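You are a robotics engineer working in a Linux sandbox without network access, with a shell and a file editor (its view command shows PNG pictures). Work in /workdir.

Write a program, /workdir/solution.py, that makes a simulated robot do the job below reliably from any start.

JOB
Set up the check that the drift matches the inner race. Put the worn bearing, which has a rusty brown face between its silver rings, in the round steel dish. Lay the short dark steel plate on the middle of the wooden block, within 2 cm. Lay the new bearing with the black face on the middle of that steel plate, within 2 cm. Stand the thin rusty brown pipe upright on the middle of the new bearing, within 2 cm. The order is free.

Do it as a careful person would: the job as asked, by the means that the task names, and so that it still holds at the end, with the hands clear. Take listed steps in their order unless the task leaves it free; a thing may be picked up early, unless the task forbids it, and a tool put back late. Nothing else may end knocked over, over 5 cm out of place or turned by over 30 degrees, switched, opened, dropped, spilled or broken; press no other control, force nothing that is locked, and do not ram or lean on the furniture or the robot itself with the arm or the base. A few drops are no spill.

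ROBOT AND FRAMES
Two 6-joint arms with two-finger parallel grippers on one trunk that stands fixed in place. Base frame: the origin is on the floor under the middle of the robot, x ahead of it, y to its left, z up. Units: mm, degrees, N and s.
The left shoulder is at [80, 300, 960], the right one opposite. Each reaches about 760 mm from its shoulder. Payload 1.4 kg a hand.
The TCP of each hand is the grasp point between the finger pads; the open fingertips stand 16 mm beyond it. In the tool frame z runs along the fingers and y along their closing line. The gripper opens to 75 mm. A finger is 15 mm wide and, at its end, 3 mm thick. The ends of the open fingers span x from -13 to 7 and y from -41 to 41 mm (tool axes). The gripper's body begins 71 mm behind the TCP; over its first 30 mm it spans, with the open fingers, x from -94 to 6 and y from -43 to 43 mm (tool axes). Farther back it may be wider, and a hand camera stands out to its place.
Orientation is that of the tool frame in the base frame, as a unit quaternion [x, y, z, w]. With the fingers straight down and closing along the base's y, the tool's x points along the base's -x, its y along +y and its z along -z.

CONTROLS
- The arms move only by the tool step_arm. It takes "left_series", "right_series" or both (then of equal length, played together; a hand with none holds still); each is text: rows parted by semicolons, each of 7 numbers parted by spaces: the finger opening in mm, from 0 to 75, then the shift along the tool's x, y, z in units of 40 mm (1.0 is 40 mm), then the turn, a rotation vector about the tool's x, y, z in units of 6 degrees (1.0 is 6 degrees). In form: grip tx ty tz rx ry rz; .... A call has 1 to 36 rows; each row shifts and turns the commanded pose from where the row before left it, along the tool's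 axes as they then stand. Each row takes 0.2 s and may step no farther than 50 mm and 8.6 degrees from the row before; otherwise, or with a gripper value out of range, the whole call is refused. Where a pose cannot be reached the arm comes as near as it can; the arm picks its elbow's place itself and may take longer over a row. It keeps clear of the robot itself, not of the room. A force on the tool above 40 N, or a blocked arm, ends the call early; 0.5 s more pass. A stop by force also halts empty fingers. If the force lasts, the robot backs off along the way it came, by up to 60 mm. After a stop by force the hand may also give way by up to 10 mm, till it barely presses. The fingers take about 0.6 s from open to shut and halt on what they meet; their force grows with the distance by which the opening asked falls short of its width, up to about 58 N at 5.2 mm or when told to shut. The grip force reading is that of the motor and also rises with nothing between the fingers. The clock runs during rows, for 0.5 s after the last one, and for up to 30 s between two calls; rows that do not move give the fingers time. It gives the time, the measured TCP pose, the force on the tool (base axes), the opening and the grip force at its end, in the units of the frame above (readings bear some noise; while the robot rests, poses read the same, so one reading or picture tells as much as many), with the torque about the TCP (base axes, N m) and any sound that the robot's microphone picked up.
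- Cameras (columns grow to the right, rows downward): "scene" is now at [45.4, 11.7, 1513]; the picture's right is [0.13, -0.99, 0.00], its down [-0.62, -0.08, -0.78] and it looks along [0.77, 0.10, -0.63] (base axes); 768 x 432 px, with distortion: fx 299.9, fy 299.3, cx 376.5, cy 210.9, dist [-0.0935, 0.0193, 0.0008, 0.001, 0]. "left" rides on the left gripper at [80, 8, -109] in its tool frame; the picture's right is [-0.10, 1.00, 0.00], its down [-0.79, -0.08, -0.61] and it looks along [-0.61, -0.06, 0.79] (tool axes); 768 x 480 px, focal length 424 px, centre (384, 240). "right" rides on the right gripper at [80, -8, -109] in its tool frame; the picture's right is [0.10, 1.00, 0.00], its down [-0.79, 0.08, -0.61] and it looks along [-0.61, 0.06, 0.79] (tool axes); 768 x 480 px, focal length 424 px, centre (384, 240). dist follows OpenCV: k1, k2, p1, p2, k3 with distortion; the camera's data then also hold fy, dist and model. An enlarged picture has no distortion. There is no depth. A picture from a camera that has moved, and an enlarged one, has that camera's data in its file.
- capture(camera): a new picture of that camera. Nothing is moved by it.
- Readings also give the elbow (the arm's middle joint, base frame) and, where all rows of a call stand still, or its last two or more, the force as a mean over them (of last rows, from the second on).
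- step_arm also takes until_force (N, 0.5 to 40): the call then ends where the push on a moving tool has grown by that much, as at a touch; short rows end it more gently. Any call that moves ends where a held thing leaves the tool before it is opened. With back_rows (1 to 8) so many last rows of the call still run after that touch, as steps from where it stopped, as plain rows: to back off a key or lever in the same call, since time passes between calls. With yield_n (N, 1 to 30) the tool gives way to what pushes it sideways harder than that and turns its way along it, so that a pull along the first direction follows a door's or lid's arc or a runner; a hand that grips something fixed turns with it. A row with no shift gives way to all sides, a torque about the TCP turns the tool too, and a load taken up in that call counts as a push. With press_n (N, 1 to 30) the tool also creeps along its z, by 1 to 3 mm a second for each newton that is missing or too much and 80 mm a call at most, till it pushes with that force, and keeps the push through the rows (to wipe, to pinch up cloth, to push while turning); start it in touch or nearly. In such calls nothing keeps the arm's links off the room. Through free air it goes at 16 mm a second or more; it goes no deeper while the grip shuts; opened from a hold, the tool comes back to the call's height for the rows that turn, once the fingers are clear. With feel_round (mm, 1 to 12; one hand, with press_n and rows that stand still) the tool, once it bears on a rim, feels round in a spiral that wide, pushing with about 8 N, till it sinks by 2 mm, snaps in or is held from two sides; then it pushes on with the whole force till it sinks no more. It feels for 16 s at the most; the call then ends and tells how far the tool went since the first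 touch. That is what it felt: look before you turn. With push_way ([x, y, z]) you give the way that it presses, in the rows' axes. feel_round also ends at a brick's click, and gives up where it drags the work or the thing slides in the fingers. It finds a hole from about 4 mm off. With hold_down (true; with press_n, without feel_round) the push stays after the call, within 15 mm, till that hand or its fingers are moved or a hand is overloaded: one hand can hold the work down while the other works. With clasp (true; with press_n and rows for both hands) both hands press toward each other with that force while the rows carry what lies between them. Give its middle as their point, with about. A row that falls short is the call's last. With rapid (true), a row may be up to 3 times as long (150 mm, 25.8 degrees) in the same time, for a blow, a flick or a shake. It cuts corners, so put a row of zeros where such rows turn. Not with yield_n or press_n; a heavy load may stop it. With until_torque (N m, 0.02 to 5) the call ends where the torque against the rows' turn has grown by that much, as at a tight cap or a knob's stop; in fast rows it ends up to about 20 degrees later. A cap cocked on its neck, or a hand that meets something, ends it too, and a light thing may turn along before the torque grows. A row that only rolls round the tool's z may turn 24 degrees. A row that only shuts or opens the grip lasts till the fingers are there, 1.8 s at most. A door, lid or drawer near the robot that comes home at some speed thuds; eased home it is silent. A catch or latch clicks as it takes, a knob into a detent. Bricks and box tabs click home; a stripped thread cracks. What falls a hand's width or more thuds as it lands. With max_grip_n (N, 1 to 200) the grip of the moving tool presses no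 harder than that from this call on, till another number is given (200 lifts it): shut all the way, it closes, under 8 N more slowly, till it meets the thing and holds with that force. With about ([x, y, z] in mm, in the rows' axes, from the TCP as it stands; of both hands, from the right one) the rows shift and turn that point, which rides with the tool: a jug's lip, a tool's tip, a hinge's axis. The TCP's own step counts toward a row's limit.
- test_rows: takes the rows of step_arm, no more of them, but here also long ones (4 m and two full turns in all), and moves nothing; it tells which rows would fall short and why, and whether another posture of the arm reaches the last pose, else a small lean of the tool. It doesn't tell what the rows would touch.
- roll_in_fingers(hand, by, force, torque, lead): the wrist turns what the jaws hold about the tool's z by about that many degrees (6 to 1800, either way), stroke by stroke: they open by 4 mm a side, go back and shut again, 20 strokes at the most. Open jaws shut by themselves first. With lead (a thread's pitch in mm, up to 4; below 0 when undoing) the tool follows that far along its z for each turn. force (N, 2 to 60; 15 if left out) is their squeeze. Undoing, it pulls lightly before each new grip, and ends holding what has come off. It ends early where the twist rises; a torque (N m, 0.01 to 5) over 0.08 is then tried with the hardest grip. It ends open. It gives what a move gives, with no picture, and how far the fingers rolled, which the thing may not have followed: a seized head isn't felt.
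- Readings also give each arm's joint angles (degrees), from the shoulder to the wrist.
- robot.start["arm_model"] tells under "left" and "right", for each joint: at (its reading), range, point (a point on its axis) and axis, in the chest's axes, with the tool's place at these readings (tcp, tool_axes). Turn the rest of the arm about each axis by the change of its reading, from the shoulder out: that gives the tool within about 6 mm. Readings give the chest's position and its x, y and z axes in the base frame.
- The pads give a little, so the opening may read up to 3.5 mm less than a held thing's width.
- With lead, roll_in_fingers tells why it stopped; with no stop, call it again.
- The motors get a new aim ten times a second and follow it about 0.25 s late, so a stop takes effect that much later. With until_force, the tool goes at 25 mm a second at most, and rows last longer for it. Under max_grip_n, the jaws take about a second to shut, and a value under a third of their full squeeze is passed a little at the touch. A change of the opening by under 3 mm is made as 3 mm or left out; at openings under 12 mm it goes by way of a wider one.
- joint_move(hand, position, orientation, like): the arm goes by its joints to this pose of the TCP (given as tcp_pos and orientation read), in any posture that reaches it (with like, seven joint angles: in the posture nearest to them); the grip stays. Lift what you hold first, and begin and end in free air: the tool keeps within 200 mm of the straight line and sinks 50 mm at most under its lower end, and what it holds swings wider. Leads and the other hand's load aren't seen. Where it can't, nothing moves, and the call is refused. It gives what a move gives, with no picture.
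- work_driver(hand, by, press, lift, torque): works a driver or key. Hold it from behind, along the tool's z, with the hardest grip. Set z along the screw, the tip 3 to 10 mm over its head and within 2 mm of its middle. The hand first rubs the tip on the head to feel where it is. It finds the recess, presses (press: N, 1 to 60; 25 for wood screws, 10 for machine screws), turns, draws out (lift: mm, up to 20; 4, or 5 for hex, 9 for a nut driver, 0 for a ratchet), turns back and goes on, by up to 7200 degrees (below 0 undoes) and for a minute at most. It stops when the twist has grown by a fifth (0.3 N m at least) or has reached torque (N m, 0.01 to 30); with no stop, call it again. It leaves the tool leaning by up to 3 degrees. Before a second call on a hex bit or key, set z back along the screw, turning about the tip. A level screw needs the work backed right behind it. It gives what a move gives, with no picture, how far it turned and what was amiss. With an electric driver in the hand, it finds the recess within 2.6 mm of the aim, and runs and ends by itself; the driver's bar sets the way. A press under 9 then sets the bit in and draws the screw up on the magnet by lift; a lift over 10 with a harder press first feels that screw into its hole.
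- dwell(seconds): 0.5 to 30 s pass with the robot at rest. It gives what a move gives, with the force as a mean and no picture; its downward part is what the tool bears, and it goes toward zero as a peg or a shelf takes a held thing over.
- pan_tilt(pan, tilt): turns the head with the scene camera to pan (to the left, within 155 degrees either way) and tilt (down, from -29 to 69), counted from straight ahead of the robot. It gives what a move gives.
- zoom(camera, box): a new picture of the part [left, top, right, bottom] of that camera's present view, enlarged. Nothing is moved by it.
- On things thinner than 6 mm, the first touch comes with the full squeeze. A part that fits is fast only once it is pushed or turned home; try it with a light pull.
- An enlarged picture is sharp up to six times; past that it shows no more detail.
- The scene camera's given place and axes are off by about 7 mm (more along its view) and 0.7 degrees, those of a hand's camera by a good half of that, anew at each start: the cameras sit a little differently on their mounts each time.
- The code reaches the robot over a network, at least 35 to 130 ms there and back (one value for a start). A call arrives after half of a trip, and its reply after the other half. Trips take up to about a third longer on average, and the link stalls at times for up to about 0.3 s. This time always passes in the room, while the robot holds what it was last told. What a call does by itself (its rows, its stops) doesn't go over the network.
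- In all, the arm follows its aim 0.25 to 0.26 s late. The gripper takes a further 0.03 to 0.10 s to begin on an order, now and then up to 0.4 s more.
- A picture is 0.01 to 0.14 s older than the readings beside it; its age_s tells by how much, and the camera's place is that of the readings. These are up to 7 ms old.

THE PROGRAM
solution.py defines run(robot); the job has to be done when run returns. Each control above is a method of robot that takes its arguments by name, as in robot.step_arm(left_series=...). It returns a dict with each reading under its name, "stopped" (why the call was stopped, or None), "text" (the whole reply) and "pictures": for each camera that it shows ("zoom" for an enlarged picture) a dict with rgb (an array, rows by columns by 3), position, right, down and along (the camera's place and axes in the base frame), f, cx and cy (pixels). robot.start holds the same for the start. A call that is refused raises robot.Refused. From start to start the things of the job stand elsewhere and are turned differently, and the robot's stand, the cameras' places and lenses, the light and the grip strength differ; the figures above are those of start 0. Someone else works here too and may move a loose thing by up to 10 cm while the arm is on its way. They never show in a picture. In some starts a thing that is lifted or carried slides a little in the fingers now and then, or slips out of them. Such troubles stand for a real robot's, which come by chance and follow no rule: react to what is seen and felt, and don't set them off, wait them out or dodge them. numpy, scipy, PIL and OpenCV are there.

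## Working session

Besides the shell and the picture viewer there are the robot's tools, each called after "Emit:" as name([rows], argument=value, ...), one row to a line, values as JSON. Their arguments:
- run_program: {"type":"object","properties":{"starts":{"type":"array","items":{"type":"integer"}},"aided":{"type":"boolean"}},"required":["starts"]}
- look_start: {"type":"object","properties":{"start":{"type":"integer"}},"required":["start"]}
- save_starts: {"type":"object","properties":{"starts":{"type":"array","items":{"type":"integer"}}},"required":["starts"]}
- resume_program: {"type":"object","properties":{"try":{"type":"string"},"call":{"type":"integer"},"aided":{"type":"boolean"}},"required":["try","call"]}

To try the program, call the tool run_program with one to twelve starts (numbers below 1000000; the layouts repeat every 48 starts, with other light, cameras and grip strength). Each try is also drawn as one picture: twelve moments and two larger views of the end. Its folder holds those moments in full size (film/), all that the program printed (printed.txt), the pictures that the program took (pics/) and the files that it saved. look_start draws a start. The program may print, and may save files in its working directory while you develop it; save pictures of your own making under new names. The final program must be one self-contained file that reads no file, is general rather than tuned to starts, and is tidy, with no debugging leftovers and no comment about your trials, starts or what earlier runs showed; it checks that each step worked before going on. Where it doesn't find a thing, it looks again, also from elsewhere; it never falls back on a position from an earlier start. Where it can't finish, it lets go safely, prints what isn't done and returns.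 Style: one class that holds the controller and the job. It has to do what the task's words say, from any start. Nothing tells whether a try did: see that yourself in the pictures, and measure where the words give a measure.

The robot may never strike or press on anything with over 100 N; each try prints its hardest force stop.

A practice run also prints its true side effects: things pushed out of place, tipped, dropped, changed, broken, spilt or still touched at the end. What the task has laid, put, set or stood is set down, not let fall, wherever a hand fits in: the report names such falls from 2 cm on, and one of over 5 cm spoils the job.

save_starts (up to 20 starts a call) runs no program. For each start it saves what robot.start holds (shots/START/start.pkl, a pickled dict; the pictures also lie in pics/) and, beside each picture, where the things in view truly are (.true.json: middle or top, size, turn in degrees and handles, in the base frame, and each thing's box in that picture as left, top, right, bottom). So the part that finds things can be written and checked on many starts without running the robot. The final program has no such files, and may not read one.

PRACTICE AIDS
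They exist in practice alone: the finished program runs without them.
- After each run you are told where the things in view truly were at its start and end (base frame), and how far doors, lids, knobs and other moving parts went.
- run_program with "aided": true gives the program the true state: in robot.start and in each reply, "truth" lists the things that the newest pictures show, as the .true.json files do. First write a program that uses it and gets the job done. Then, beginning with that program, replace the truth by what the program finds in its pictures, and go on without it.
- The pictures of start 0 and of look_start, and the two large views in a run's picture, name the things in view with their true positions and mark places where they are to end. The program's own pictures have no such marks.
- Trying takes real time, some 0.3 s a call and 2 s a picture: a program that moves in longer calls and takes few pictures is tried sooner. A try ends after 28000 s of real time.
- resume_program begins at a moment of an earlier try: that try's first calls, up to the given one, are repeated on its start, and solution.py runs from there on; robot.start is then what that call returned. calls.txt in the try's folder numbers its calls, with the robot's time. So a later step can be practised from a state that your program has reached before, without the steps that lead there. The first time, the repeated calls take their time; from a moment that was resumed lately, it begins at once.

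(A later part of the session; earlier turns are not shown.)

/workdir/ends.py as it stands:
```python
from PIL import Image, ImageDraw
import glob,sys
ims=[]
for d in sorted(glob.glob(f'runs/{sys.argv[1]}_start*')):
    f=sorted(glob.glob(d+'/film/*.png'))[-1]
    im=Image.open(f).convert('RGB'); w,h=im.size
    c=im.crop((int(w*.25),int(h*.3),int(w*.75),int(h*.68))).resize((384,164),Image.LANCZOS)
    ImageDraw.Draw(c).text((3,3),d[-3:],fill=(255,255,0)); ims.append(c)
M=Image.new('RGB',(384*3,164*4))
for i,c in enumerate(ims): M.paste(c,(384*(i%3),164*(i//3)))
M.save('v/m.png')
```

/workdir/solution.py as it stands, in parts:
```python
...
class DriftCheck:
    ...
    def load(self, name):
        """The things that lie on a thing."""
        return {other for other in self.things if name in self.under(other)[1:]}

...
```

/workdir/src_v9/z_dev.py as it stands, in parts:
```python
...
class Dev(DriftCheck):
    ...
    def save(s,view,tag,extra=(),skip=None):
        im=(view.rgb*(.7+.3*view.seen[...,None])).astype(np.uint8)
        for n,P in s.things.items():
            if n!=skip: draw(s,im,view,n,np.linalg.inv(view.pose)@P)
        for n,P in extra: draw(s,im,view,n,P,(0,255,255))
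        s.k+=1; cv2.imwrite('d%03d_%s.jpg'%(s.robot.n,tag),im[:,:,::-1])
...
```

Emit:
run_program(starts=[289,290,291,292,293,294,295,296,297,298,299,300], aided=false)

```text
start 289: the program ran to its end; ended at 1241 s after 476 calls; force stops 0; side effects: none; picture: runs/059_start289/film.png
truly, at the start (base frame, mm): worn bearing middle [646.0, 23.0, 866.0], turned -179.0 degrees; dish top [586.0, 183.0, 874.0], turned 171.0 degrees; short press plate middle [512.0, 29.0, 866.0], turned -90.0 degrees; hardwood block top [620.0, -84.0, 898.0], turned -90.0 degrees; new bearing middle [580.0, 13.0, 866.0], turned -2.0 degrees; steel drift pipe middle [524.0, -226.0, 872.0], turned -85.0 degrees; steel parts dish middle [586.0, 183.0, 881.0], turned 171.0 degrees; hardwood block middle [620.0, -84.0, 879.0], turned -90.0 degrees; new bearing inner race middle [580.0, 13.0, 866.0], turned to 0.0 degrees (shut 0.0, open 360.0); worn bearing inner race middle [646.0, 23.0, 866.0], turned to 0.0 degrees (shut 0.0, open 360.0); long nut driver middle [748.0, 437.0, 871.0], turned -90.0 degrees
truly, at the end (base frame, mm): worn bearing middle [589.0, 184.0, 880.0], turned -169.0 degrees; dish top [586.0, 183.0, 874.0], turned 171.0 degrees; short press plate middle [642.0, -64.0, 904.0], turned -155.0 degrees; hardwood block top [640.0, -63.0, 898.0], turned -70.0 degrees; new bearing middle [645.0, -63.0, 916.0], turned -19.0 degrees; steel drift pipe middle [643.0, -59.0, 990.0], turned -4.0 degrees; worn bearing inner race middle [589.0, 184.0, 880.0], turned to 0.0 degrees (shut 0.0, open 360.0); steel parts dish middle [586.0, 183.0, 881.0], turned 171.0 degrees; long nut driver middle [748.0, 437.0, 871.0], turned -90.0 degrees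; housing screw middle [715.0, -690.0, 864.0], turned -10.0 degrees
truly, parts that move: new bearing inner race turns from 0 (shut) to 360 (open) degrees: 0 at the start, 0 to 0.2 on the way, 0.2 at the end; worn bearing inner race turns from 0 (shut) to 360 (open) degrees: 0 at the start, 0 to 0 on the way, 0 at the end; front puller jaw turns from -6 (shut) to 28 (open) degrees: -0.3 at the start, -0.3 to -0.3 on the way, -0.3 at the end; upper puller jaw turns from -6 (shut) to 28 (open) degrees: 21 at the start, 21 to 21 on the way, 21 at the end; puller spindle slides from -60 (shut) to 2 (open) mm: 0 at the start, 0 to 0 on the way, 0 at the end
Looking again: the right arm was stopped: stopped in row 4 (right hand): the held thing left the tool; the commanded pose is now the measured one.
Looking again: the right arm was stopped: stopped in row 5 (right hand): the held thing left the tool; the commanded pose is now the measured one.
Looking again: the right arm was stopped: stopped in row 4 (right hand): the held thing left the tool; the commanded pose is now the measured one.
Looking again: the right arm was stopped: stopped in row 1 (right hand): the held thing left the tool; the commanded pose is now the measured one.
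Looking again: the right arm was stopped: stopped in row 4 (right hand): the held thing left the tool; the commanded pose is now the measured one.
Looking again: the right arm was stopped: stopped in row 5 (right hand): the held thing left the tool; the commanded pose is now the measured one.

start 290: the program ran to its end; ended at 406 s after 194 calls; force stops 0; side effects: none; picture: runs/059_start290/film.png
truly, at the start (base frame, mm): worn bearing middle [604.0, 85.0, 866.0], turned -65.0 degrees; dish top [571.0, 286.0, 874.0], turned 98.0 degrees; short press plate middle [507.0, -116.0, 866.0], turned -90.0 degrees; hardwood block top [589.0, -50.0, 898.0], turned -90.0 degrees; new bearing middle [530.0, 67.0, 866.0], turned 95.0 degrees; steel drift pipe middle [524.0, -226.0, 872.0], turned -85.0 degrees; steel parts dish middle [571.0, 286.0, 881.0], turned 98.0 degrees; new bearing inner race middle [530.0, 67.0, 866.0], turned to 0.0 degrees (shut 0.0, open 360.0); worn bearing inner race middle [604.0, 85.0, 866.0], turned to 0.0 degrees (shut 0.0, open 360.0); hardwood block middle [589.0, -50.0, 879.0], turned -90.0 degrees; long nut driver middle [748.0, 437.0, 871.0], turned -90.0 degrees
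truly, at the end (base frame, mm): worn bearing middle [577.0, 289.0, 880.0], turned -44.0 degrees; dish top [571.0, 286.0, 874.0], turned 98.0 degrees; short press plate middle [592.0, -47.0, 904.0], turned -149.0 degrees; hardwood block top [589.0, -50.0, 898.0], turned -90.0 degrees; new bearing middle [587.0, -49.0, 916.0], turned 84.0 degrees; steel drift pipe middle [587.0, -50.0, 990.0], turned -5.0 degrees; worn bearing inner race middle [577.0, 289.0, 880.0], turned to 0.0 degrees (shut 0.0, open 360.0); steel parts dish middle [571.0, 286.0, 881.0], turned 98.0 degrees; long nut driver middle [748.0, 437.0, 871.0], turned -90.0 degrees; housing screw middle [715.0, -690.0, 864.0], turned -10.0 degrees
truly, parts that move: new bearing inner race turns from 0 (shut) to 360 (open) degrees: 0 at the start, -0.9 to 0.3 on the way, 0.1 at the end; worn bearing inner race turns from 0 (shut) to 360 (open) degrees: 0 at the start, 0 to 0 on the way, 0 at the end

start 291: the program ran to its end; ended at 439 s after 231 calls; force stops 0; side effects: none; picture: runs/059_start291/film.png
truly, at the start (base frame, mm): worn bearing middle [636.0, 65.0, 866.0], turned -112.0 degrees; dish top [581.0, 225.0, 874.0], turned -46.0 degrees; short press plate middle [494.0, -92.0, 866.0], turned -90.0 degrees; hardwood block top [620.0, -90.0, 898.0], turned -90.0 degrees; new bearing middle [572.0, 45.0, 866.0], turned 13.0 degrees; steel drift pipe middle [524.0, -226.0, 872.0], turned -85.0 degrees; steel parts dish middle [581.0, 225.0, 881.0], turned -46.0 degrees; hardwood block middle [620.0, -90.0, 879.0], turned -90.0 degrees; new bearing inner race middle [572.0, 45.0, 866.0], turned to 0.0 degrees (shut 0.0, open 360.0); worn bearing inner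 race middle [636.0, 65.0, 866.0], turned to 0.0 degrees (shut 0.0, open 360.0); long nut driver middle [748.0, 437.0, 871.0], turned -90.0 degrees
truly, at the end (base frame, mm): worn bearing middle [588.0, 225.0, 880.0], turned -102.0 degrees; dish top [581.0, 225.0, 874.0], turned -46.0 degrees; short press plate middle [623.0, -88.0, 904.0], turned -149.0 degrees; hardwood block top [620.0, -90.0, 898.0], turned -90.0 degrees; new bearing middle [624.0, -91.0, 916.0], turned -6.0 degrees; steel drift pipe middle [621.0, -88.0, 990.0], turned 39.0 degrees; steel parts dish middle [581.0, 225.0, 881.0], turned -46.0 degrees; worn bearing inner race middle [588.0, 225.0, 880.0], turned to 0.0 degrees (shut 0.0, open 360.0); long nut driver middle [748.0, 437.0, 871.0], turned -90.0 degrees; housing screw middle [715.0, -690.0, 864.0], turned -10.0 degrees
truly, parts that move: new bearing inner race turns from 0 (shut) to 360 (open) degrees: 0 at the start, -10.2 to 0 on the way, -9.8 at the end; worn bearing inner race turns from 0 (shut) to 360 (open) degrees: 0 at the start, 0 to 0 on the way, 0 at the end; front puller jaw turns from -6 (shut) to 28 (open) degrees: -0.3 at the start, -0.3 to -0.3 on the way, -0.3 at the end

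start 292: the program ran to its end; ended at 436 s after 218 calls; force stops 0; side effects: none; picture: runs/059_start292/film.png
truly, at the start (base frame, mm): worn bearing middle [612.0, 53.0, 866.0], turned -112.0 degrees; dish top [573.0, 188.0, 874.0], turned -83.0 degrees; short press plate middle [509.0, -39.0, 866.0], turned -90.0 degrees; hardwood block top [589.0, -50.0, 898.0], turned -90.0 degrees; new bearing middle [530.0, 69.0, 866.0], turned -87.0 degrees; steel drift pipe middle [524.0, -226.0, 872.0], turned -85.0 degrees; steel parts dish middle [573.0, 188.0, 881.0], turned -83.0 degrees; new bearing inner race middle [530.0, 69.0, 866.0], turned to 0.0 degrees (shut 0.0, open 360.0); hardwood block middle [589.0, -50.0, 879.0], turned -90.0 degrees; worn bearing inner race middle [612.0, 53.0, 866.0], turned to 0.0 degrees (shut 0.0, open 360.0); long nut driver middle [748.0, 437.0, 871.0], turned -90.0 degrees
truly, at the end (base frame, mm): worn bearing middle [570.0, 192.0, 880.0], turned -71.0 degrees; dish top [573.0, 188.0, 874.0], turned -83.0 degrees; short press plate middle [588.0, -52.0, 904.0], turned -40.0 degrees; hardwood block top [589.0, -50.0, 898.0], turned -90.0 degrees; new bearing middle [589.0, -53.0, 916.0], turned -99.0 degrees; steel drift pipe middle [589.0, -52.0, 990.0], turned -17.0 degrees; worn bearing inner race middle [570.0, 192.0, 880.0], turned to -0.0 degrees (shut 0.0, open 360.0); steel parts dish middle [573.0, 188.0, 881.0], turned -83.0 degrees; long nut driver middle [748.0, 437.0, 871.0], turned -90.0 degrees; housing screw middle [715.0, -690.0, 864.0], turned -10.0 degrees
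truly, parts that move: new bearing inner race turns from 0 (shut) to 360 (open) degrees: 0 at the start, -0.4 to 0.2 on the way, 0.1 at the end; worn bearing inner race turns from 0 (shut) to 360 (open) degrees: 0 at the start, 0 to 0 on the way, -0 at the end; front puller jaw turns from -6 (shut) to 28 (open) degrees: -0.3 at the start, -0.3 to -0.3 on the way, -0.3 at the end

start 293: the program ran to its end; ended at 397 s after 196 calls; force stops 0; side effects: none; picture: runs/059_start293/film.png
truly, at the start (base frame, mm): worn bearing middle [661.0, 78.0, 866.0], turned -149.0 degrees; dish top [617.0, 282.0, 874.0], turned 51.0 degrees; short press plate middle [534.0, -187.0, 866.0], turned -90.0 degrees; hardwood block top [620.0, -41.0, 898.0], turned -90.0 degrees; new bearing middle [583.0, 95.0, 866.0], turned 106.0 degrees; steel drift pipe middle [524.0, -276.0, 872.0], turned -85.0 degrees; steel parts dish middle [617.0, 282.0, 881.0], turned 51.0 degrees; new bearing inner race middle [583.0, 95.0, 866.0], turned to 0.0 degrees (shut 0.0, open 360.0); hardwood block middle [620.0, -41.0, 879.0], turned -90.0 degrees; worn bearing inner race middle [661.0, 78.0, 866.0], turned to 0.0 degrees (shut 0.0, open 360.0); long nut driver middle [748.0, 387.0, 871.0], turned -90.0 degrees
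truly, at the end (base frame, mm): worn bearing middle [625.0, 284.0, 880.0], turned -131.0 degrees; dish top [617.0, 282.0, 874.0], turned 51.0 degrees; short press plate middle [620.0, -40.0, 904.0], turned -160.0 degrees; hardwood block top [620.0, -41.0, 898.0], turned -90.0 degrees; new bearing middle [617.0, -40.0, 916.0], turned 95.0 degrees; steel drift pipe middle [617.0, -42.0, 990.0], turned 39.0 degrees; steel parts dish middle [617.0, 282.0, 881.0], turned 51.0 degrees; worn bearing inner race middle [625.0, 284.0, 880.0], turned to -0.0 degrees (shut 0.0, open 360.0); long nut driver middle [748.0, 387.0, 871.0], turned -90.0 degrees
truly, parts that move: new bearing inner race turns from 0 (shut) to 360 (open) degrees: 0 at the start, -0.3 to 3.1 on the way, 3 at the end; worn bearing inner race turns from 0 (shut) to 360 (open) degrees: 0 at the start, 0 to 0 on the way, -0 at the end; repair kit box lid turns from 0 (shut) to 150 (open) degrees: -0 at the start, -0 to -0 on the way, -0 at the end; shaft seal box lid turns from 0 (shut) to 150 (open) degrees: -0 at the start, -0 to -0 on the way, -0 at the end; front puller jaw turns from -6 (shut) to 28 (open) degrees: -0.3 at the start, -0.3 to -0.3 on the way, -0.3 at the end; upper puller jaw turns from -6 (shut) to 28 (open) degrees: 21 at the start, 21 to 21 on the way, 21 at the end; puller spindle slides from -60 (shut) to 2 (open) mm: 0 at the start, 0 to 0 on the way, 0 at the end

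start 294: the program ran to its end; ended at 476 s after 253 calls; force stops 0; side effects: none; picture: runs/059_start294/film.png
truly, at the start (base frame, mm): worn bearing middle [699.0, 203.0, 866.0], turned 59.0 degrees; short press plate middle [544.0, -1.0, 866.0], turned -90.0 degrees; hardwood block top [670.0, 75.0, 898.0], turned -90.0 degrees; new bearing middle [622.0, 215.0, 866.0], turned 4.0 degrees; steel drift pipe middle [574.0, -176.0, 872.0], turned -85.0 degrees; new bearing inner race middle [622.0, 215.0, 866.0], turned to 0.0 degrees (shut 0.0, open 360.0); steel parts dish middle [639.0, 399.0, 881.0], turned -77.0 degrees; worn bearing inner race middle [699.0, 203.0, 866.0], turned to 0.0 degrees (shut 0.0, open 360.0); hardwood block middle [670.0, 75.0, 879.0], turned -90.0 degrees
truly, at the end (base frame, mm): worn bearing middle [646.0, 399.0, 880.0], turned 80.0 degrees; dish top [639.0, 399.0, 874.0], turned -77.0 degrees; short press plate middle [670.0, 76.0, 904.0], turned -20.0 degrees; hardwood block top [670.0, 75.0, 898.0], turned -90.0 degrees; new bearing middle [671.0, 75.0, 916.0], turned -6.0 degrees; steel drift pipe middle [670.0, 76.0, 990.0], turned -22.0 degrees; steel parts dish middle [639.0, 399.0, 881.0], turned -77.0 degrees; worn bearing inner race middle [646.0, 399.0, 880.0], turned to -0.0 degrees (shut 0.0, open 360.0)
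truly, parts that move: new bearing inner race turns from 0 (shut) to 360 (open) degrees: 0 at the start, 0 to 7.6 on the way, 6.1 at the end; worn bearing inner race turns from 0 (shut) to 360 (open) degrees: 0 at the start, 0 to 0 on the way, -0 at the end; shaft seal box lid turns from 0 (shut) to 150 (open) degrees: -0 at the start, -0 to -0 on the way, -0 at the end; repair kit box lid turns from 0 (shut) to 150 (open) degrees: -0 at the start, -0 to -0 on the way, -0 at the end

start 295: the program ran to its end; ended at 418 s after 203 calls; force stops 0; side effects: none; picture: runs/059_start295/film.png
truly, at the start (base frame, mm): worn bearing middle [669.0, -44.0, 866.0], turned -79.0 degrees; dish top [604.0, 131.0, 874.0], turned 49.0 degrees; short press plate middle [516.0, -105.0, 866.0], turned -90.0 degrees; hardwood block top [620.0, -150.0, 898.0], turned -90.0 degrees; new bearing middle [598.0, -54.0, 866.0], turned 169.0 degrees; steel drift pipe middle [524.0, -276.0, 872.0], turned -85.0 degrees; hardwood block middle [620.0, -150.0, 879.0], turned -90.0 degrees; steel parts dish middle [604.0, 131.0, 881.0], turned 49.0 degrees; new bearing inner race middle [598.0, -54.0, 866.0], turned to 0.0 degrees (shut 0.0, open 360.0); worn bearing inner race middle [669.0, -44.0, 866.0], turned to 0.0 degrees (shut 0.0, open 360.0); long nut driver middle [748.0, 387.0, 871.0], turned -90.0 degrees
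truly, at the end (base frame, mm): worn bearing middle [600.0, 126.0, 880.0], turned -39.0 degrees; dish top [604.0, 131.0, 874.0], turned 49.0 degrees; short press plate middle [620.0, -149.0, 904.0], turned -159.0 degrees; hardwood block top [620.0, -150.0, 898.0], turned -90.0 degrees; new bearing middle [621.0, -152.0, 916.0], turned -172.0 degrees; steel drift pipe middle [622.0, -151.0, 990.0], turned 39.0 degrees; long nut driver middle [748.0, 387.0, 871.0], turned -90.0 degrees
truly, parts that move: new bearing inner race turns from 0 (shut) to 360 (open) degrees: 0 at the start, -0.7 to 0 on the way, -0.7 at the end; worn bearing inner race turns from 0 (shut) to 360 (open) degrees: 0 at the start, 0 to 0 on the way, 0 at the end; repair kit box lid turns from 0 (shut) to 150 (open) degrees: -0 at the start, -0 to -0 on the way, -0 at the end; shaft seal box lid turns from 0 (shut) to 150 (open) degrees: -0 at the start, -0 to -0 on the way, -0 at the end; front puller jaw turns from -6 (shut) to 28 (open) degrees: -0.3 at the start, -0.3 to -0.3 on the way, -0.3 at the end

start 296: the program ran to its end; ended at 391 s after 194 calls; force stops 0; side effects: none; picture: runs/059_start296/film.png
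truly, at the start (base frame, mm): worn bearing middle [624.0, 56.0, 866.0], turned -19.0 degrees; dish top [590.0, 218.0, 874.0], turned -1.0 degrees; short press plate middle [536.0, -189.0, 866.0], turned -90.0 degrees; hardwood block top [620.0, -84.0, 898.0], turned -90.0 degrees; new bearing middle [558.0, 49.0, 866.0], turned -94.0 degrees; steel drift pipe middle [524.0, -326.0, 872.0], turned -85.0 degrees; steel parts dish middle [590.0, 218.0, 881.0], turned -1.0 degrees; new bearing inner race middle [558.0, 49.0, 866.0], turned to 0.0 degrees (shut 0.0, open 360.0); hardwood block middle [620.0, -84.0, 879.0], turned -90.0 degrees; worn bearing inner race middle [624.0, 56.0, 866.0], turned to 0.0 degrees (shut 0.0, open 360.0); long nut driver middle [748.0, 337.0, 871.0], turned -90.0 degrees
truly, at the end (base frame, mm): worn bearing middle [593.0, 217.0, 880.0], turned -9.0 degrees; dish top [590.0, 218.0, 874.0], turned -1.0 degrees; short press plate middle [622.0, -83.0, 904.0], turned -150.0 degrees; hardwood block top [620.0, -84.0, 898.0], turned -90.0 degrees; new bearing middle [620.0, -86.0, 916.0], turned -115.0 degrees; steel drift pipe middle [619.0, -86.0, 990.0], turned 29.0 degrees; worn bearing inner race middle [593.0, 217.0, 880.0], turned to -0.0 degrees (shut 0.0, open 360.0); steel parts dish middle [590.0, 218.0, 881.0], turned -1.0 degrees; long nut driver middle [748.0, 337.0, 871.0], turned -90.0 degrees
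truly, parts that move: new bearing inner race turns from 0 (shut) to 360 (open) degrees: 0 at the start, 0 to 0.2 on the way, 0.1 at the end; worn bearing inner race turns from 0 (shut) to 360 (open) degrees: 0 at the start, 0 to 0 on the way, -0 at the end; repair kit box lid turns from 0 (shut) to 150 (open) degrees: -0 at the start, -0 to -0 on the way, -0 at the end; front puller jaw turns from -6 (shut) to 28 (open) degrees: -0.3 at the start, -0.3 to -0.3 on the way, -0.3 at the end

start 297: the program ran to its end; ended at 411 s after 200 calls; force stops 0; side effects: none; picture: runs/059_start297/film.png
truly, at the start (base frame, mm): worn bearing middle [631.0, 3.0, 866.0], turned -151.0 degrees; dish top [600.0, 220.0, 874.0], turned 92.0 degrees; short press plate middle [496.0, -104.0, 866.0], turned -90.0 degrees; hardwood block top [620.0, -119.0, 898.0], turned -90.0 degrees; new bearing middle [559.0, -20.0, 866.0], turned -36.0 degrees; steel drift pipe middle [524.0, -226.0, 872.0], turned -85.0 degrees; steel parts dish middle [600.0, 220.0, 881.0], turned 92.0 degrees; hardwood block middle [620.0, -119.0, 879.0], turned -90.0 degrees; new bearing inner race middle [559.0, -20.0, 866.0], turned to 0.0 degrees (shut 0.0, open 360.0); worn bearing inner race middle [631.0, 3.0, 866.0], turned to 0.0 degrees (shut 0.0, open 360.0); long nut driver middle [748.0, 437.0, 871.0], turned -90.0 degrees
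truly, at the end (base frame, mm): worn bearing middle [599.0, 221.0, 880.0], turned -131.0 degrees; dish top [600.0, 220.0, 874.0], turned 92.0 degrees; short press plate middle [619.0, -119.0, 904.0], turned -159.0 degrees; hardwood block top [620.0, -119.0, 898.0], turned -90.0 degrees; new bearing middle [625.0, -120.0, 916.0], turned -47.0 degrees; steel drift pipe middle [626.0, -121.0, 990.0], turned 86.0 degrees; worn bearing inner race middle [599.0, 221.0, 880.0], turned to -0.0 degrees (shut 0.0, open 360.0); steel parts dish middle [600.0, 220.0, 881.0], turned 92.0 degrees; long nut driver middle [748.0, 437.0, 871.0], turned -90.0 degrees; housing screw middle [715.0, -690.0, 864.0], turned -10.0 degrees
truly, parts that move: new bearing inner race turns from 0 (shut) to 360 (open) degrees: 0 at the start, -0.5 to 1.9 on the way, 1.8 at the end; worn bearing inner race turns from 0 (shut) to 360 (open) degrees: 0 at the start, 0 to 0 on the way, -0 at the end; front puller jaw turns from -6 (shut) to 28 (open) degrees: -0.3 at the start, -0.3 to -0.3 on the way, -0.3 at the end

start 298: the program ran to its end; ended at 439 s after 219 calls; force stops 0; side effects: none; picture: runs/059_start298/film.png
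truly, at the start (base frame, mm): worn bearing middle [650.0, -16.0, 866.0], turned -90.0 degrees; dish top [583.0, 217.0, 874.0], turned -32.0 degrees; short press plate middle [502.0, -86.0, 866.0], turned -90.0 degrees; hardwood block top [620.0, -136.0, 898.0], turned -90.0 degrees; new bearing middle [585.0, -33.0, 866.0], turned 98.0 degrees; steel drift pipe middle [524.0, -226.0, 872.0], turned -85.0 degrees; steel parts dish middle [583.0, 217.0, 881.0], turned -32.0 degrees; hardwood block middle [620.0, -136.0, 879.0], turned -90.0 degrees; new bearing inner race middle [585.0, -33.0, 866.0], turned to 0.0 degrees (shut 0.0, open 360.0); worn bearing inner race middle [650.0, -16.0, 866.0], turned to 0.0 degrees (shut 0.0, open 360.0); long nut driver middle [748.0, 437.0, 871.0], turned -90.0 degrees
truly, at the end (base frame, mm): worn bearing middle [582.0, 220.0, 880.0], turned -80.0 degrees; dish top [583.0, 217.0, 874.0], turned -32.0 degrees; short press plate middle [620.0, -137.0, 904.0], turned -159.0 degrees; hardwood block top [620.0, -136.0, 898.0], turned -90.0 degrees; new bearing middle [621.0, -141.0, 916.0], turned 106.0 degrees; steel drift pipe middle [622.0, -138.0, 990.0], turned 69.0 degrees; worn bearing inner race middle [582.0, 220.0, 880.0], turned to 0.0 degrees (shut 0.0, open 360.0); steel parts dish middle [583.0, 217.0, 881.0], turned -32.0 degrees; long nut driver middle [748.0, 437.0, 871.0], turned -90.0 degrees; housing screw middle [715.0, -690.0, 864.0], turned -10.0 degrees
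truly, parts that move: new bearing inner race turns from 0 (shut) to 360 (open) degrees: 0 at the start, -1.1 to 0.8 on the way, -1.1 at the end; worn bearing inner race turns from 0 (shut) to 360 (open) degrees: 0 at the start, 0 to 0 on the way, 0 at the end; front puller jaw turns from -6 (shut) to 28 (open) degrees: -0.3 at the start, -0.3 to -0.3 on the way, -0.3 at the end
Looking again: the plate isn't seen where it was.

start 299: the program ran to its end; ended at 437 s after 237 calls; force stops 0; side effects: none; picture: runs/059_start299/film.png
truly, at the start (base frame, mm): worn bearing middle [628.0, 162.0, 866.0], turned 3.0 degrees; short press plate middle [529.0, -30.0, 866.0], turned -90.0 degrees; hardwood block top [620.0, 40.0, 898.0], turned -90.0 degrees; new bearing middle [554.0, 153.0, 866.0], turned 39.0 degrees; steel drift pipe middle [524.0, -176.0, 872.0], turned -85.0 degrees; steel parts dish middle [577.0, 387.0, 881.0], turned -92.0 degrees; new bearing inner race middle [554.0, 153.0, 866.0], turned to 0.0 degrees (shut 0.0, open 360.0); worn bearing inner race middle [628.0, 162.0, 866.0], turned to 0.0 degrees (shut 0.0, open 360.0); hardwood block middle [620.0, 40.0, 879.0], turned -90.0 degrees
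truly, at the end (base frame, mm): worn bearing middle [577.0, 387.0, 880.0], turned 22.0 degrees; dish top [577.0, 387.0, 874.0], turned -92.0 degrees; short press plate middle [621.0, 43.0, 904.0], turned -148.0 degrees; hardwood block top [620.0, 40.0, 898.0], turned -90.0 degrees; new bearing middle [623.0, 39.0, 916.0], turned 30.0 degrees; steel drift pipe middle [623.0, 39.0, 990.0], turned 37.0 degrees; worn bearing inner race middle [577.0, 387.0, 880.0], turned to 0.0 degrees (shut 0.0, open 360.0); steel parts dish middle [577.0, 387.0, 881.0], turned -92.0 degrees; housing screw middle [715.0, -640.0, 864.0], turned -10.0 degrees; long nut driver middle [748.0, 487.0, 871.0], turned -90.0 degrees; housing screw middle [723.0, -675.0, 864.0], turned -1.0 degrees; housing screw middle [715.0, -710.0, 864.0], turned 8.0 degrees
truly, parts that move: new bearing inner race turns from 0 (shut) to 360 (open) degrees: 0 at the start, -21 to 0 on the way, -20.7 at the end; worn bearing inner race turns from 0 (shut) to 360 (open) degrees: 0 at the start, 0 to 0 on the way, 0 at the end; repair kit box lid turns from 0 (shut) to 150 (open) degrees: -0 at the start, -0 to -0 on the way, -0 at the end; front puller jaw turns from -6 (shut) to 28 (open) degrees: -0.3 at the start, -0.3 to -0.3 on the way, -0.3 at the end; upper puller jaw turns from -6 (shut) to 28 (open) degrees: 21 at the start, 21 to 21 on the way, 21 at the end; puller spindle slides from -60 (shut) to 2 (open) mm: 0 at the start, 0 to 0 on the way, 0 at the end

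start 300: the program ran to its end; ended at 491 s after 253 calls; force stops 0; side effects: none; picture: runs/059_start300/film.png
truly, at the start (base frame, mm): worn bearing middle [650.0, 93.0, 866.0], turned -90.0 degrees; dish top [584.0, 294.0, 874.0], turned -179.0 degrees; short press plate middle [534.0, -41.0, 866.0], turned -90.0 degrees; hardwood block top [620.0, -27.0, 898.0], turned -90.0 degrees; new bearing middle [565.0, 110.0, 866.0], turned -4.0 degrees; steel drift pipe middle [524.0, -226.0, 872.0], turned -85.0 degrees; steel parts dish middle [584.0, 294.0, 881.0], turned -179.0 degrees; new bearing inner race middle [565.0, 110.0, 866.0], turned to 0.0 degrees (shut 0.0, open 360.0); worn bearing inner race middle [650.0, 93.0, 866.0], turned to 0.0 degrees (shut 0.0, open 360.0); hardwood block middle [620.0, -27.0, 879.0], turned -90.0 degrees; long nut driver middle [748.0, 437.0, 871.0], turned -90.0 degrees
truly, at the end (base frame, mm): worn bearing middle [585.0, 295.0, 880.0], turned -66.0 degrees; dish top [584.0, 294.0, 874.0], turned -179.0 degrees; short press plate middle [626.0, -25.0, 904.0], turned -148.0 degrees; hardwood block top [620.0, -27.0, 898.0], turned -90.0 degrees; new bearing middle [625.0, -27.0, 916.0], turned -13.0 degrees; steel drift pipe middle [624.0, -26.0, 990.0], turned 72.0 degrees; worn bearing inner race middle [585.0, 295.0, 880.0], turned to 0.0 degrees (shut 0.0, open 360.0); steel parts dish middle [584.0, 294.0, 881.0], turned -179.0 degrees; long nut driver middle [748.0, 437.0, 871.0], turned -90.0 degrees; housing screw middle [715.0, -690.0, 864.0], turned -10.0 degrees
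truly, parts that move: new bearing inner race turns from 0 (shut) to 360 (open) degrees: 0 at the start, -0.5 to 0 on the way, -0.2 at the end; worn bearing inner race turns from 0 (shut) to 360 (open) degrees: 0 at the start, 0 to 0 on the way, 0 at the end; repair kit box lid turns from 0 (shut) to 150 (open) degrees: -0 at the start, -0 to -0 on the way, -0 at the end; bearing box lid turns from 0 (shut) to 150 (open) degrees: -0 at the start, -0 to -0 on the way, -0 at the end; front puller jaw turns from -6 (shut) to 28 (open) degrees: -0.3 at the start, -0.3 to -0.3 on the way, -0.3 at the end; puller spindle slides from -60 (shut) to 2 (open) mm: 0 at the start, 0 to 0 on the way, 0 at the end; upper puller jaw turns from -6 (shut) to 28 (open) degrees: 21 at the start, 21 to 21 on the way, 21 at the end
Looking again: the left arm was stopped: stopped in row 6 (left hand): the held thing left the tool; the commanded pose is now the measured one.
Looking again: the left arm was stopped: stopped in row 4 (left hand): the held thing left the tool; the commanded pose is now the measured one.
```

View /workdir/runs/059_start289/film.png

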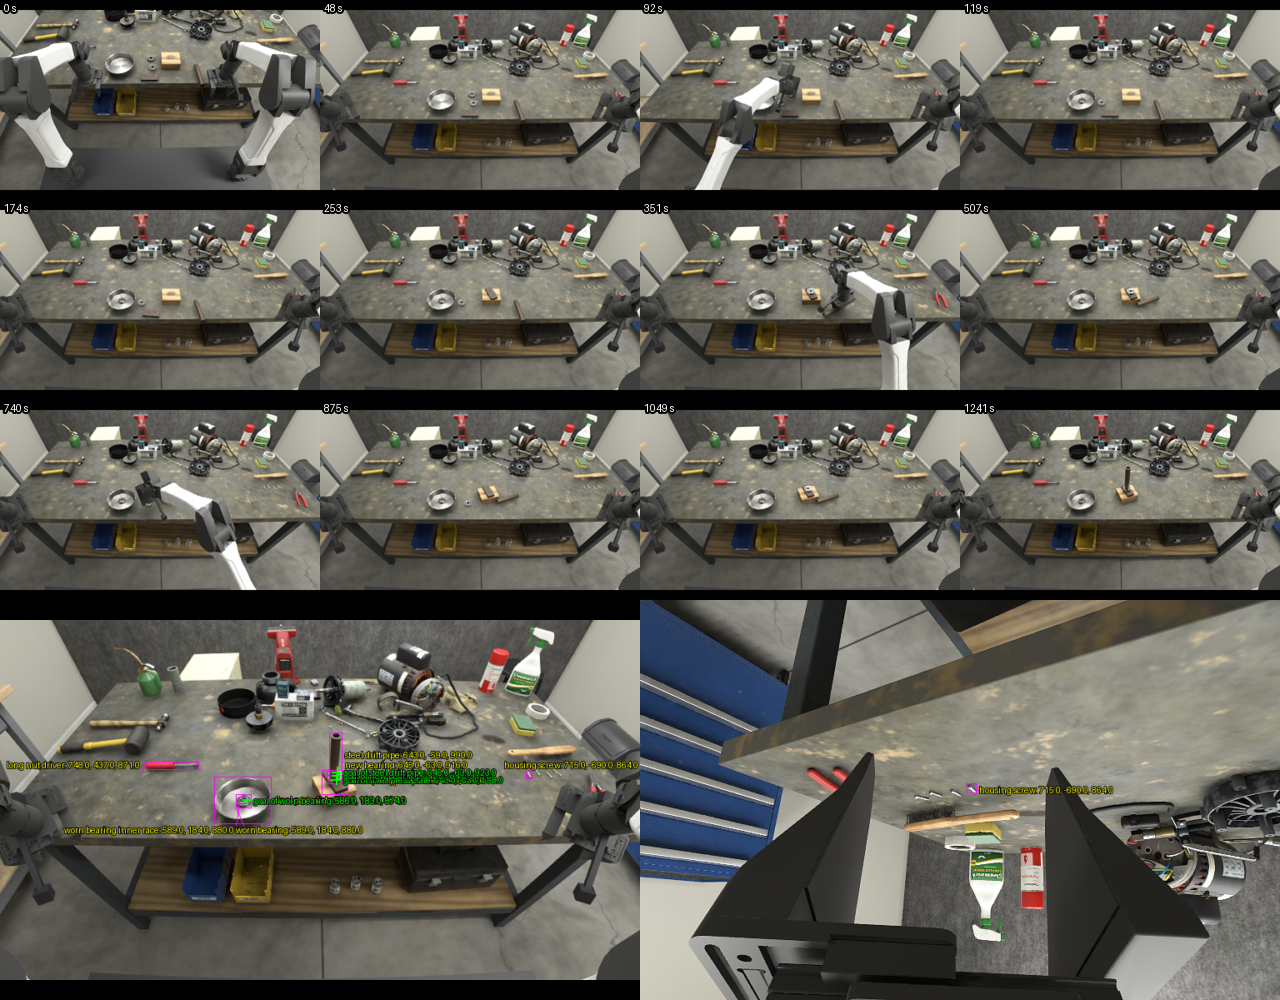

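```bash
cd /workdir && cp solution.py final_c.py && python3 - <<'E'
import json,glob,os
from PIL import Image, ImageDraw
ims=[]
d0='runs/059_start289/pics/'
ref=json.load(open(d0+'014_zoom.json'))
for f in sorted(glob.glob(d0+'*_zoom.json')):
    d=json.load(open(f))
    if abs(d['f']-ref['f'])<1 and abs(d['cx']-ref['cx'])<1:
        im=Image.open(f[:-5]+'.png').convert('RGB').crop((0,150,400,400)).resize((320,200)); ImageDraw.Draw(im).text((3,3),os.path.basename(f),fill=(255,255,0)); ims.append(im)
M=Image.new('RGB',(320*4,200*((len(ims)+3)//4)))
for i,c in enumerate(ims): M.paste(c,(320*(i%4),200*(i//4)))
M.save('v/m2.png')
E
```

```text
(no output)
```

View /workdir/v/m2.png

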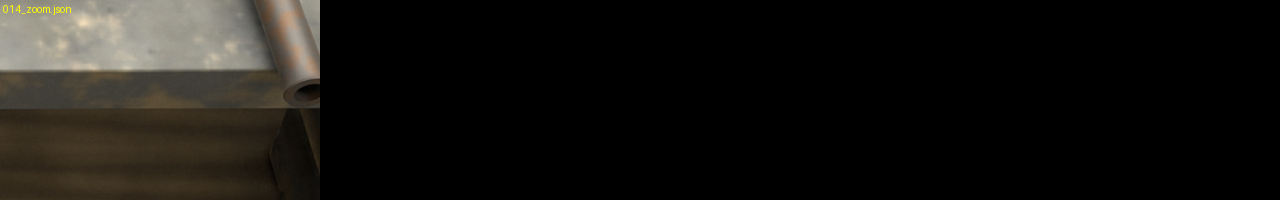

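```bash
cd /workdir && cmp solution.py final_c.py && echo same && wc -l solution.py && python3 -m py_compile solution.py && echo ok && grep -n -i -E "truth|open\(|imwrite|pickle|start [0-9]|trial|debug" solution.py | head; python3 ends.py 059; ls
```

```text
same
1496 solution.py
ok
__pycache__
an1.py
an2.py
an3.py
an4.py
an5.py
cand_b.py
cand_c.py
cand_d.py
chk.py
data.py
dev.py
dr.py
ed.py
ends.py
ex.sh
f1.txt
f2.txt
feas.py
final.sh
final_a.py
final_b.py
final_c.py
fing.py
fing2.py
fing3.py
kin.py
lab.py
lg.sh
loc.pkl
loc.py
loc2.py
mk.sh
mont.py
pics
rp.py
rs.sh
runs
sd.py
sd2.py
sd3.py
sd4.py
sd5.py
sd6.py
shots
solution.py
src
src_v1
src_v2
src_v3
src_v4
src_v5
src_v6
src_v7
src_v8
src_v9
st.sh
start0
sv.py
sz.py
t1.py
t10.py
t11.py
t12.py
t13.py
t14.py
t15.py
t16.py
t17.py
t18.py
t19.py
t2.py
t20.py
t21.py
t22.py
t23.py
t24.py
t25.py
t26.py
t27.py
t3.py
t4.py
t5.py
t6.py
t7.py
t8.py
t9.py
tab.py
v
xr.sh
```

View /workdir/v/m.png

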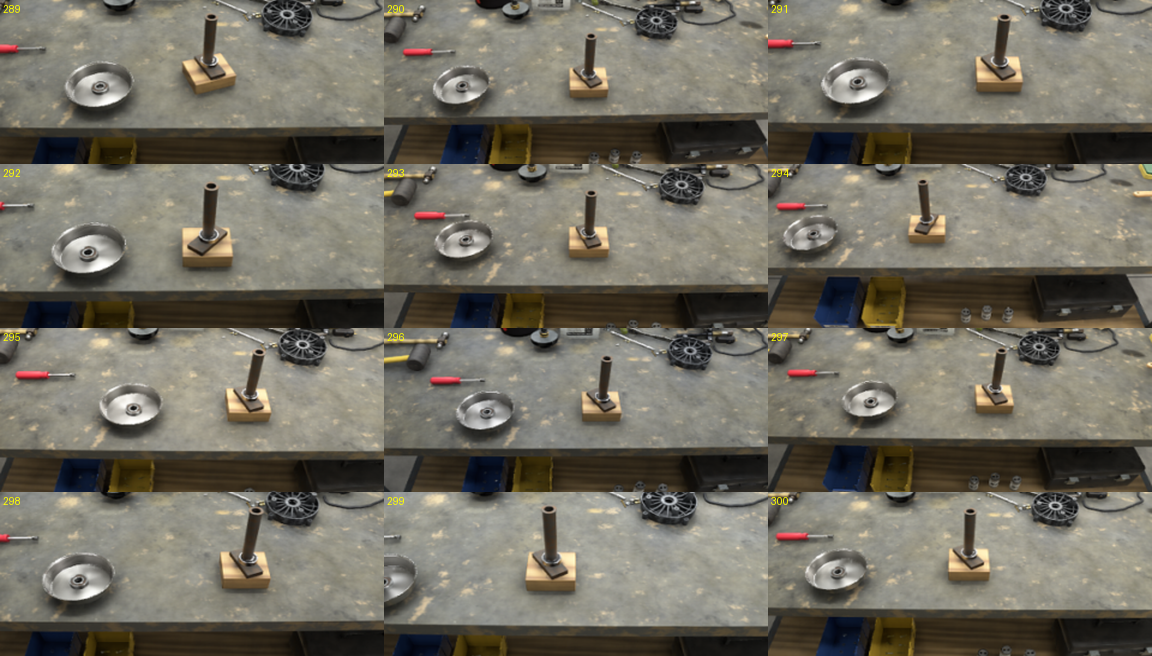

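```bash
cd /workdir && ls runs | tail -5; ls runs/*059* | head -30; for d in runs/*059*/*/ runs/*059*/; do [ -f "$d/printed.txt" ] && { echo "== $d"; cat "$d/printed.txt"; }; done 2>/dev/null | head -80
```

```text
059_start296
059_start297
059_start298
059_start299
059_start300
runs/059_start289:
calls.txt
film
film.png
pics
printed.txt
solution.py

runs/059_start290:
calls.txt
film
film.png
pics
printed.txt
solution.py

runs/059_start291:
calls.txt
film
film.png
pics
printed.txt
solution.py

runs/059_start292:
calls.txt
film
film.png
pics
printed.txt
== runs/059_start289/
Looking again: the right arm was stopped: stopped in row 4 (right hand): the held thing left the tool; the commanded pose is now the measured one.
Looking again: the right arm was stopped: stopped in row 5 (right hand): the held thing left the tool; the commanded pose is now the measured one.
Looking again: the right arm was stopped: stopped in row 4 (right hand): the held thing left the tool; the commanded pose is now the measured one.
Looking again: the right arm was stopped: stopped in row 1 (right hand): the held thing left the tool; the commanded pose is now the measured one.
Looking again: the right arm was stopped: stopped in row 4 (right hand): the held thing left the tool; the commanded pose is now the measured one.
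Looking again: the right arm was stopped: stopped in row 5 (right hand): the held thing left the tool; the commanded pose is now the measured one.
== runs/059_start290/
== runs/059_start291/
== runs/059_start292/
== runs/059_start293/
== runs/059_start294/
== runs/059_start295/
== runs/059_start296/
== runs/059_start297/
== runs/059_start298/
Looking again: the plate isn't seen where it was.
== runs/059_start299/
== runs/059_start300/
Looking again: the left arm was stopped: stopped in row 6 (left hand): the held thing left the tool; the commanded pose is now the measured one.
Looking again: the left arm was stopped: stopped in row 4 (left hand): the held thing left the tool; the commanded pose is now the measured one.
```

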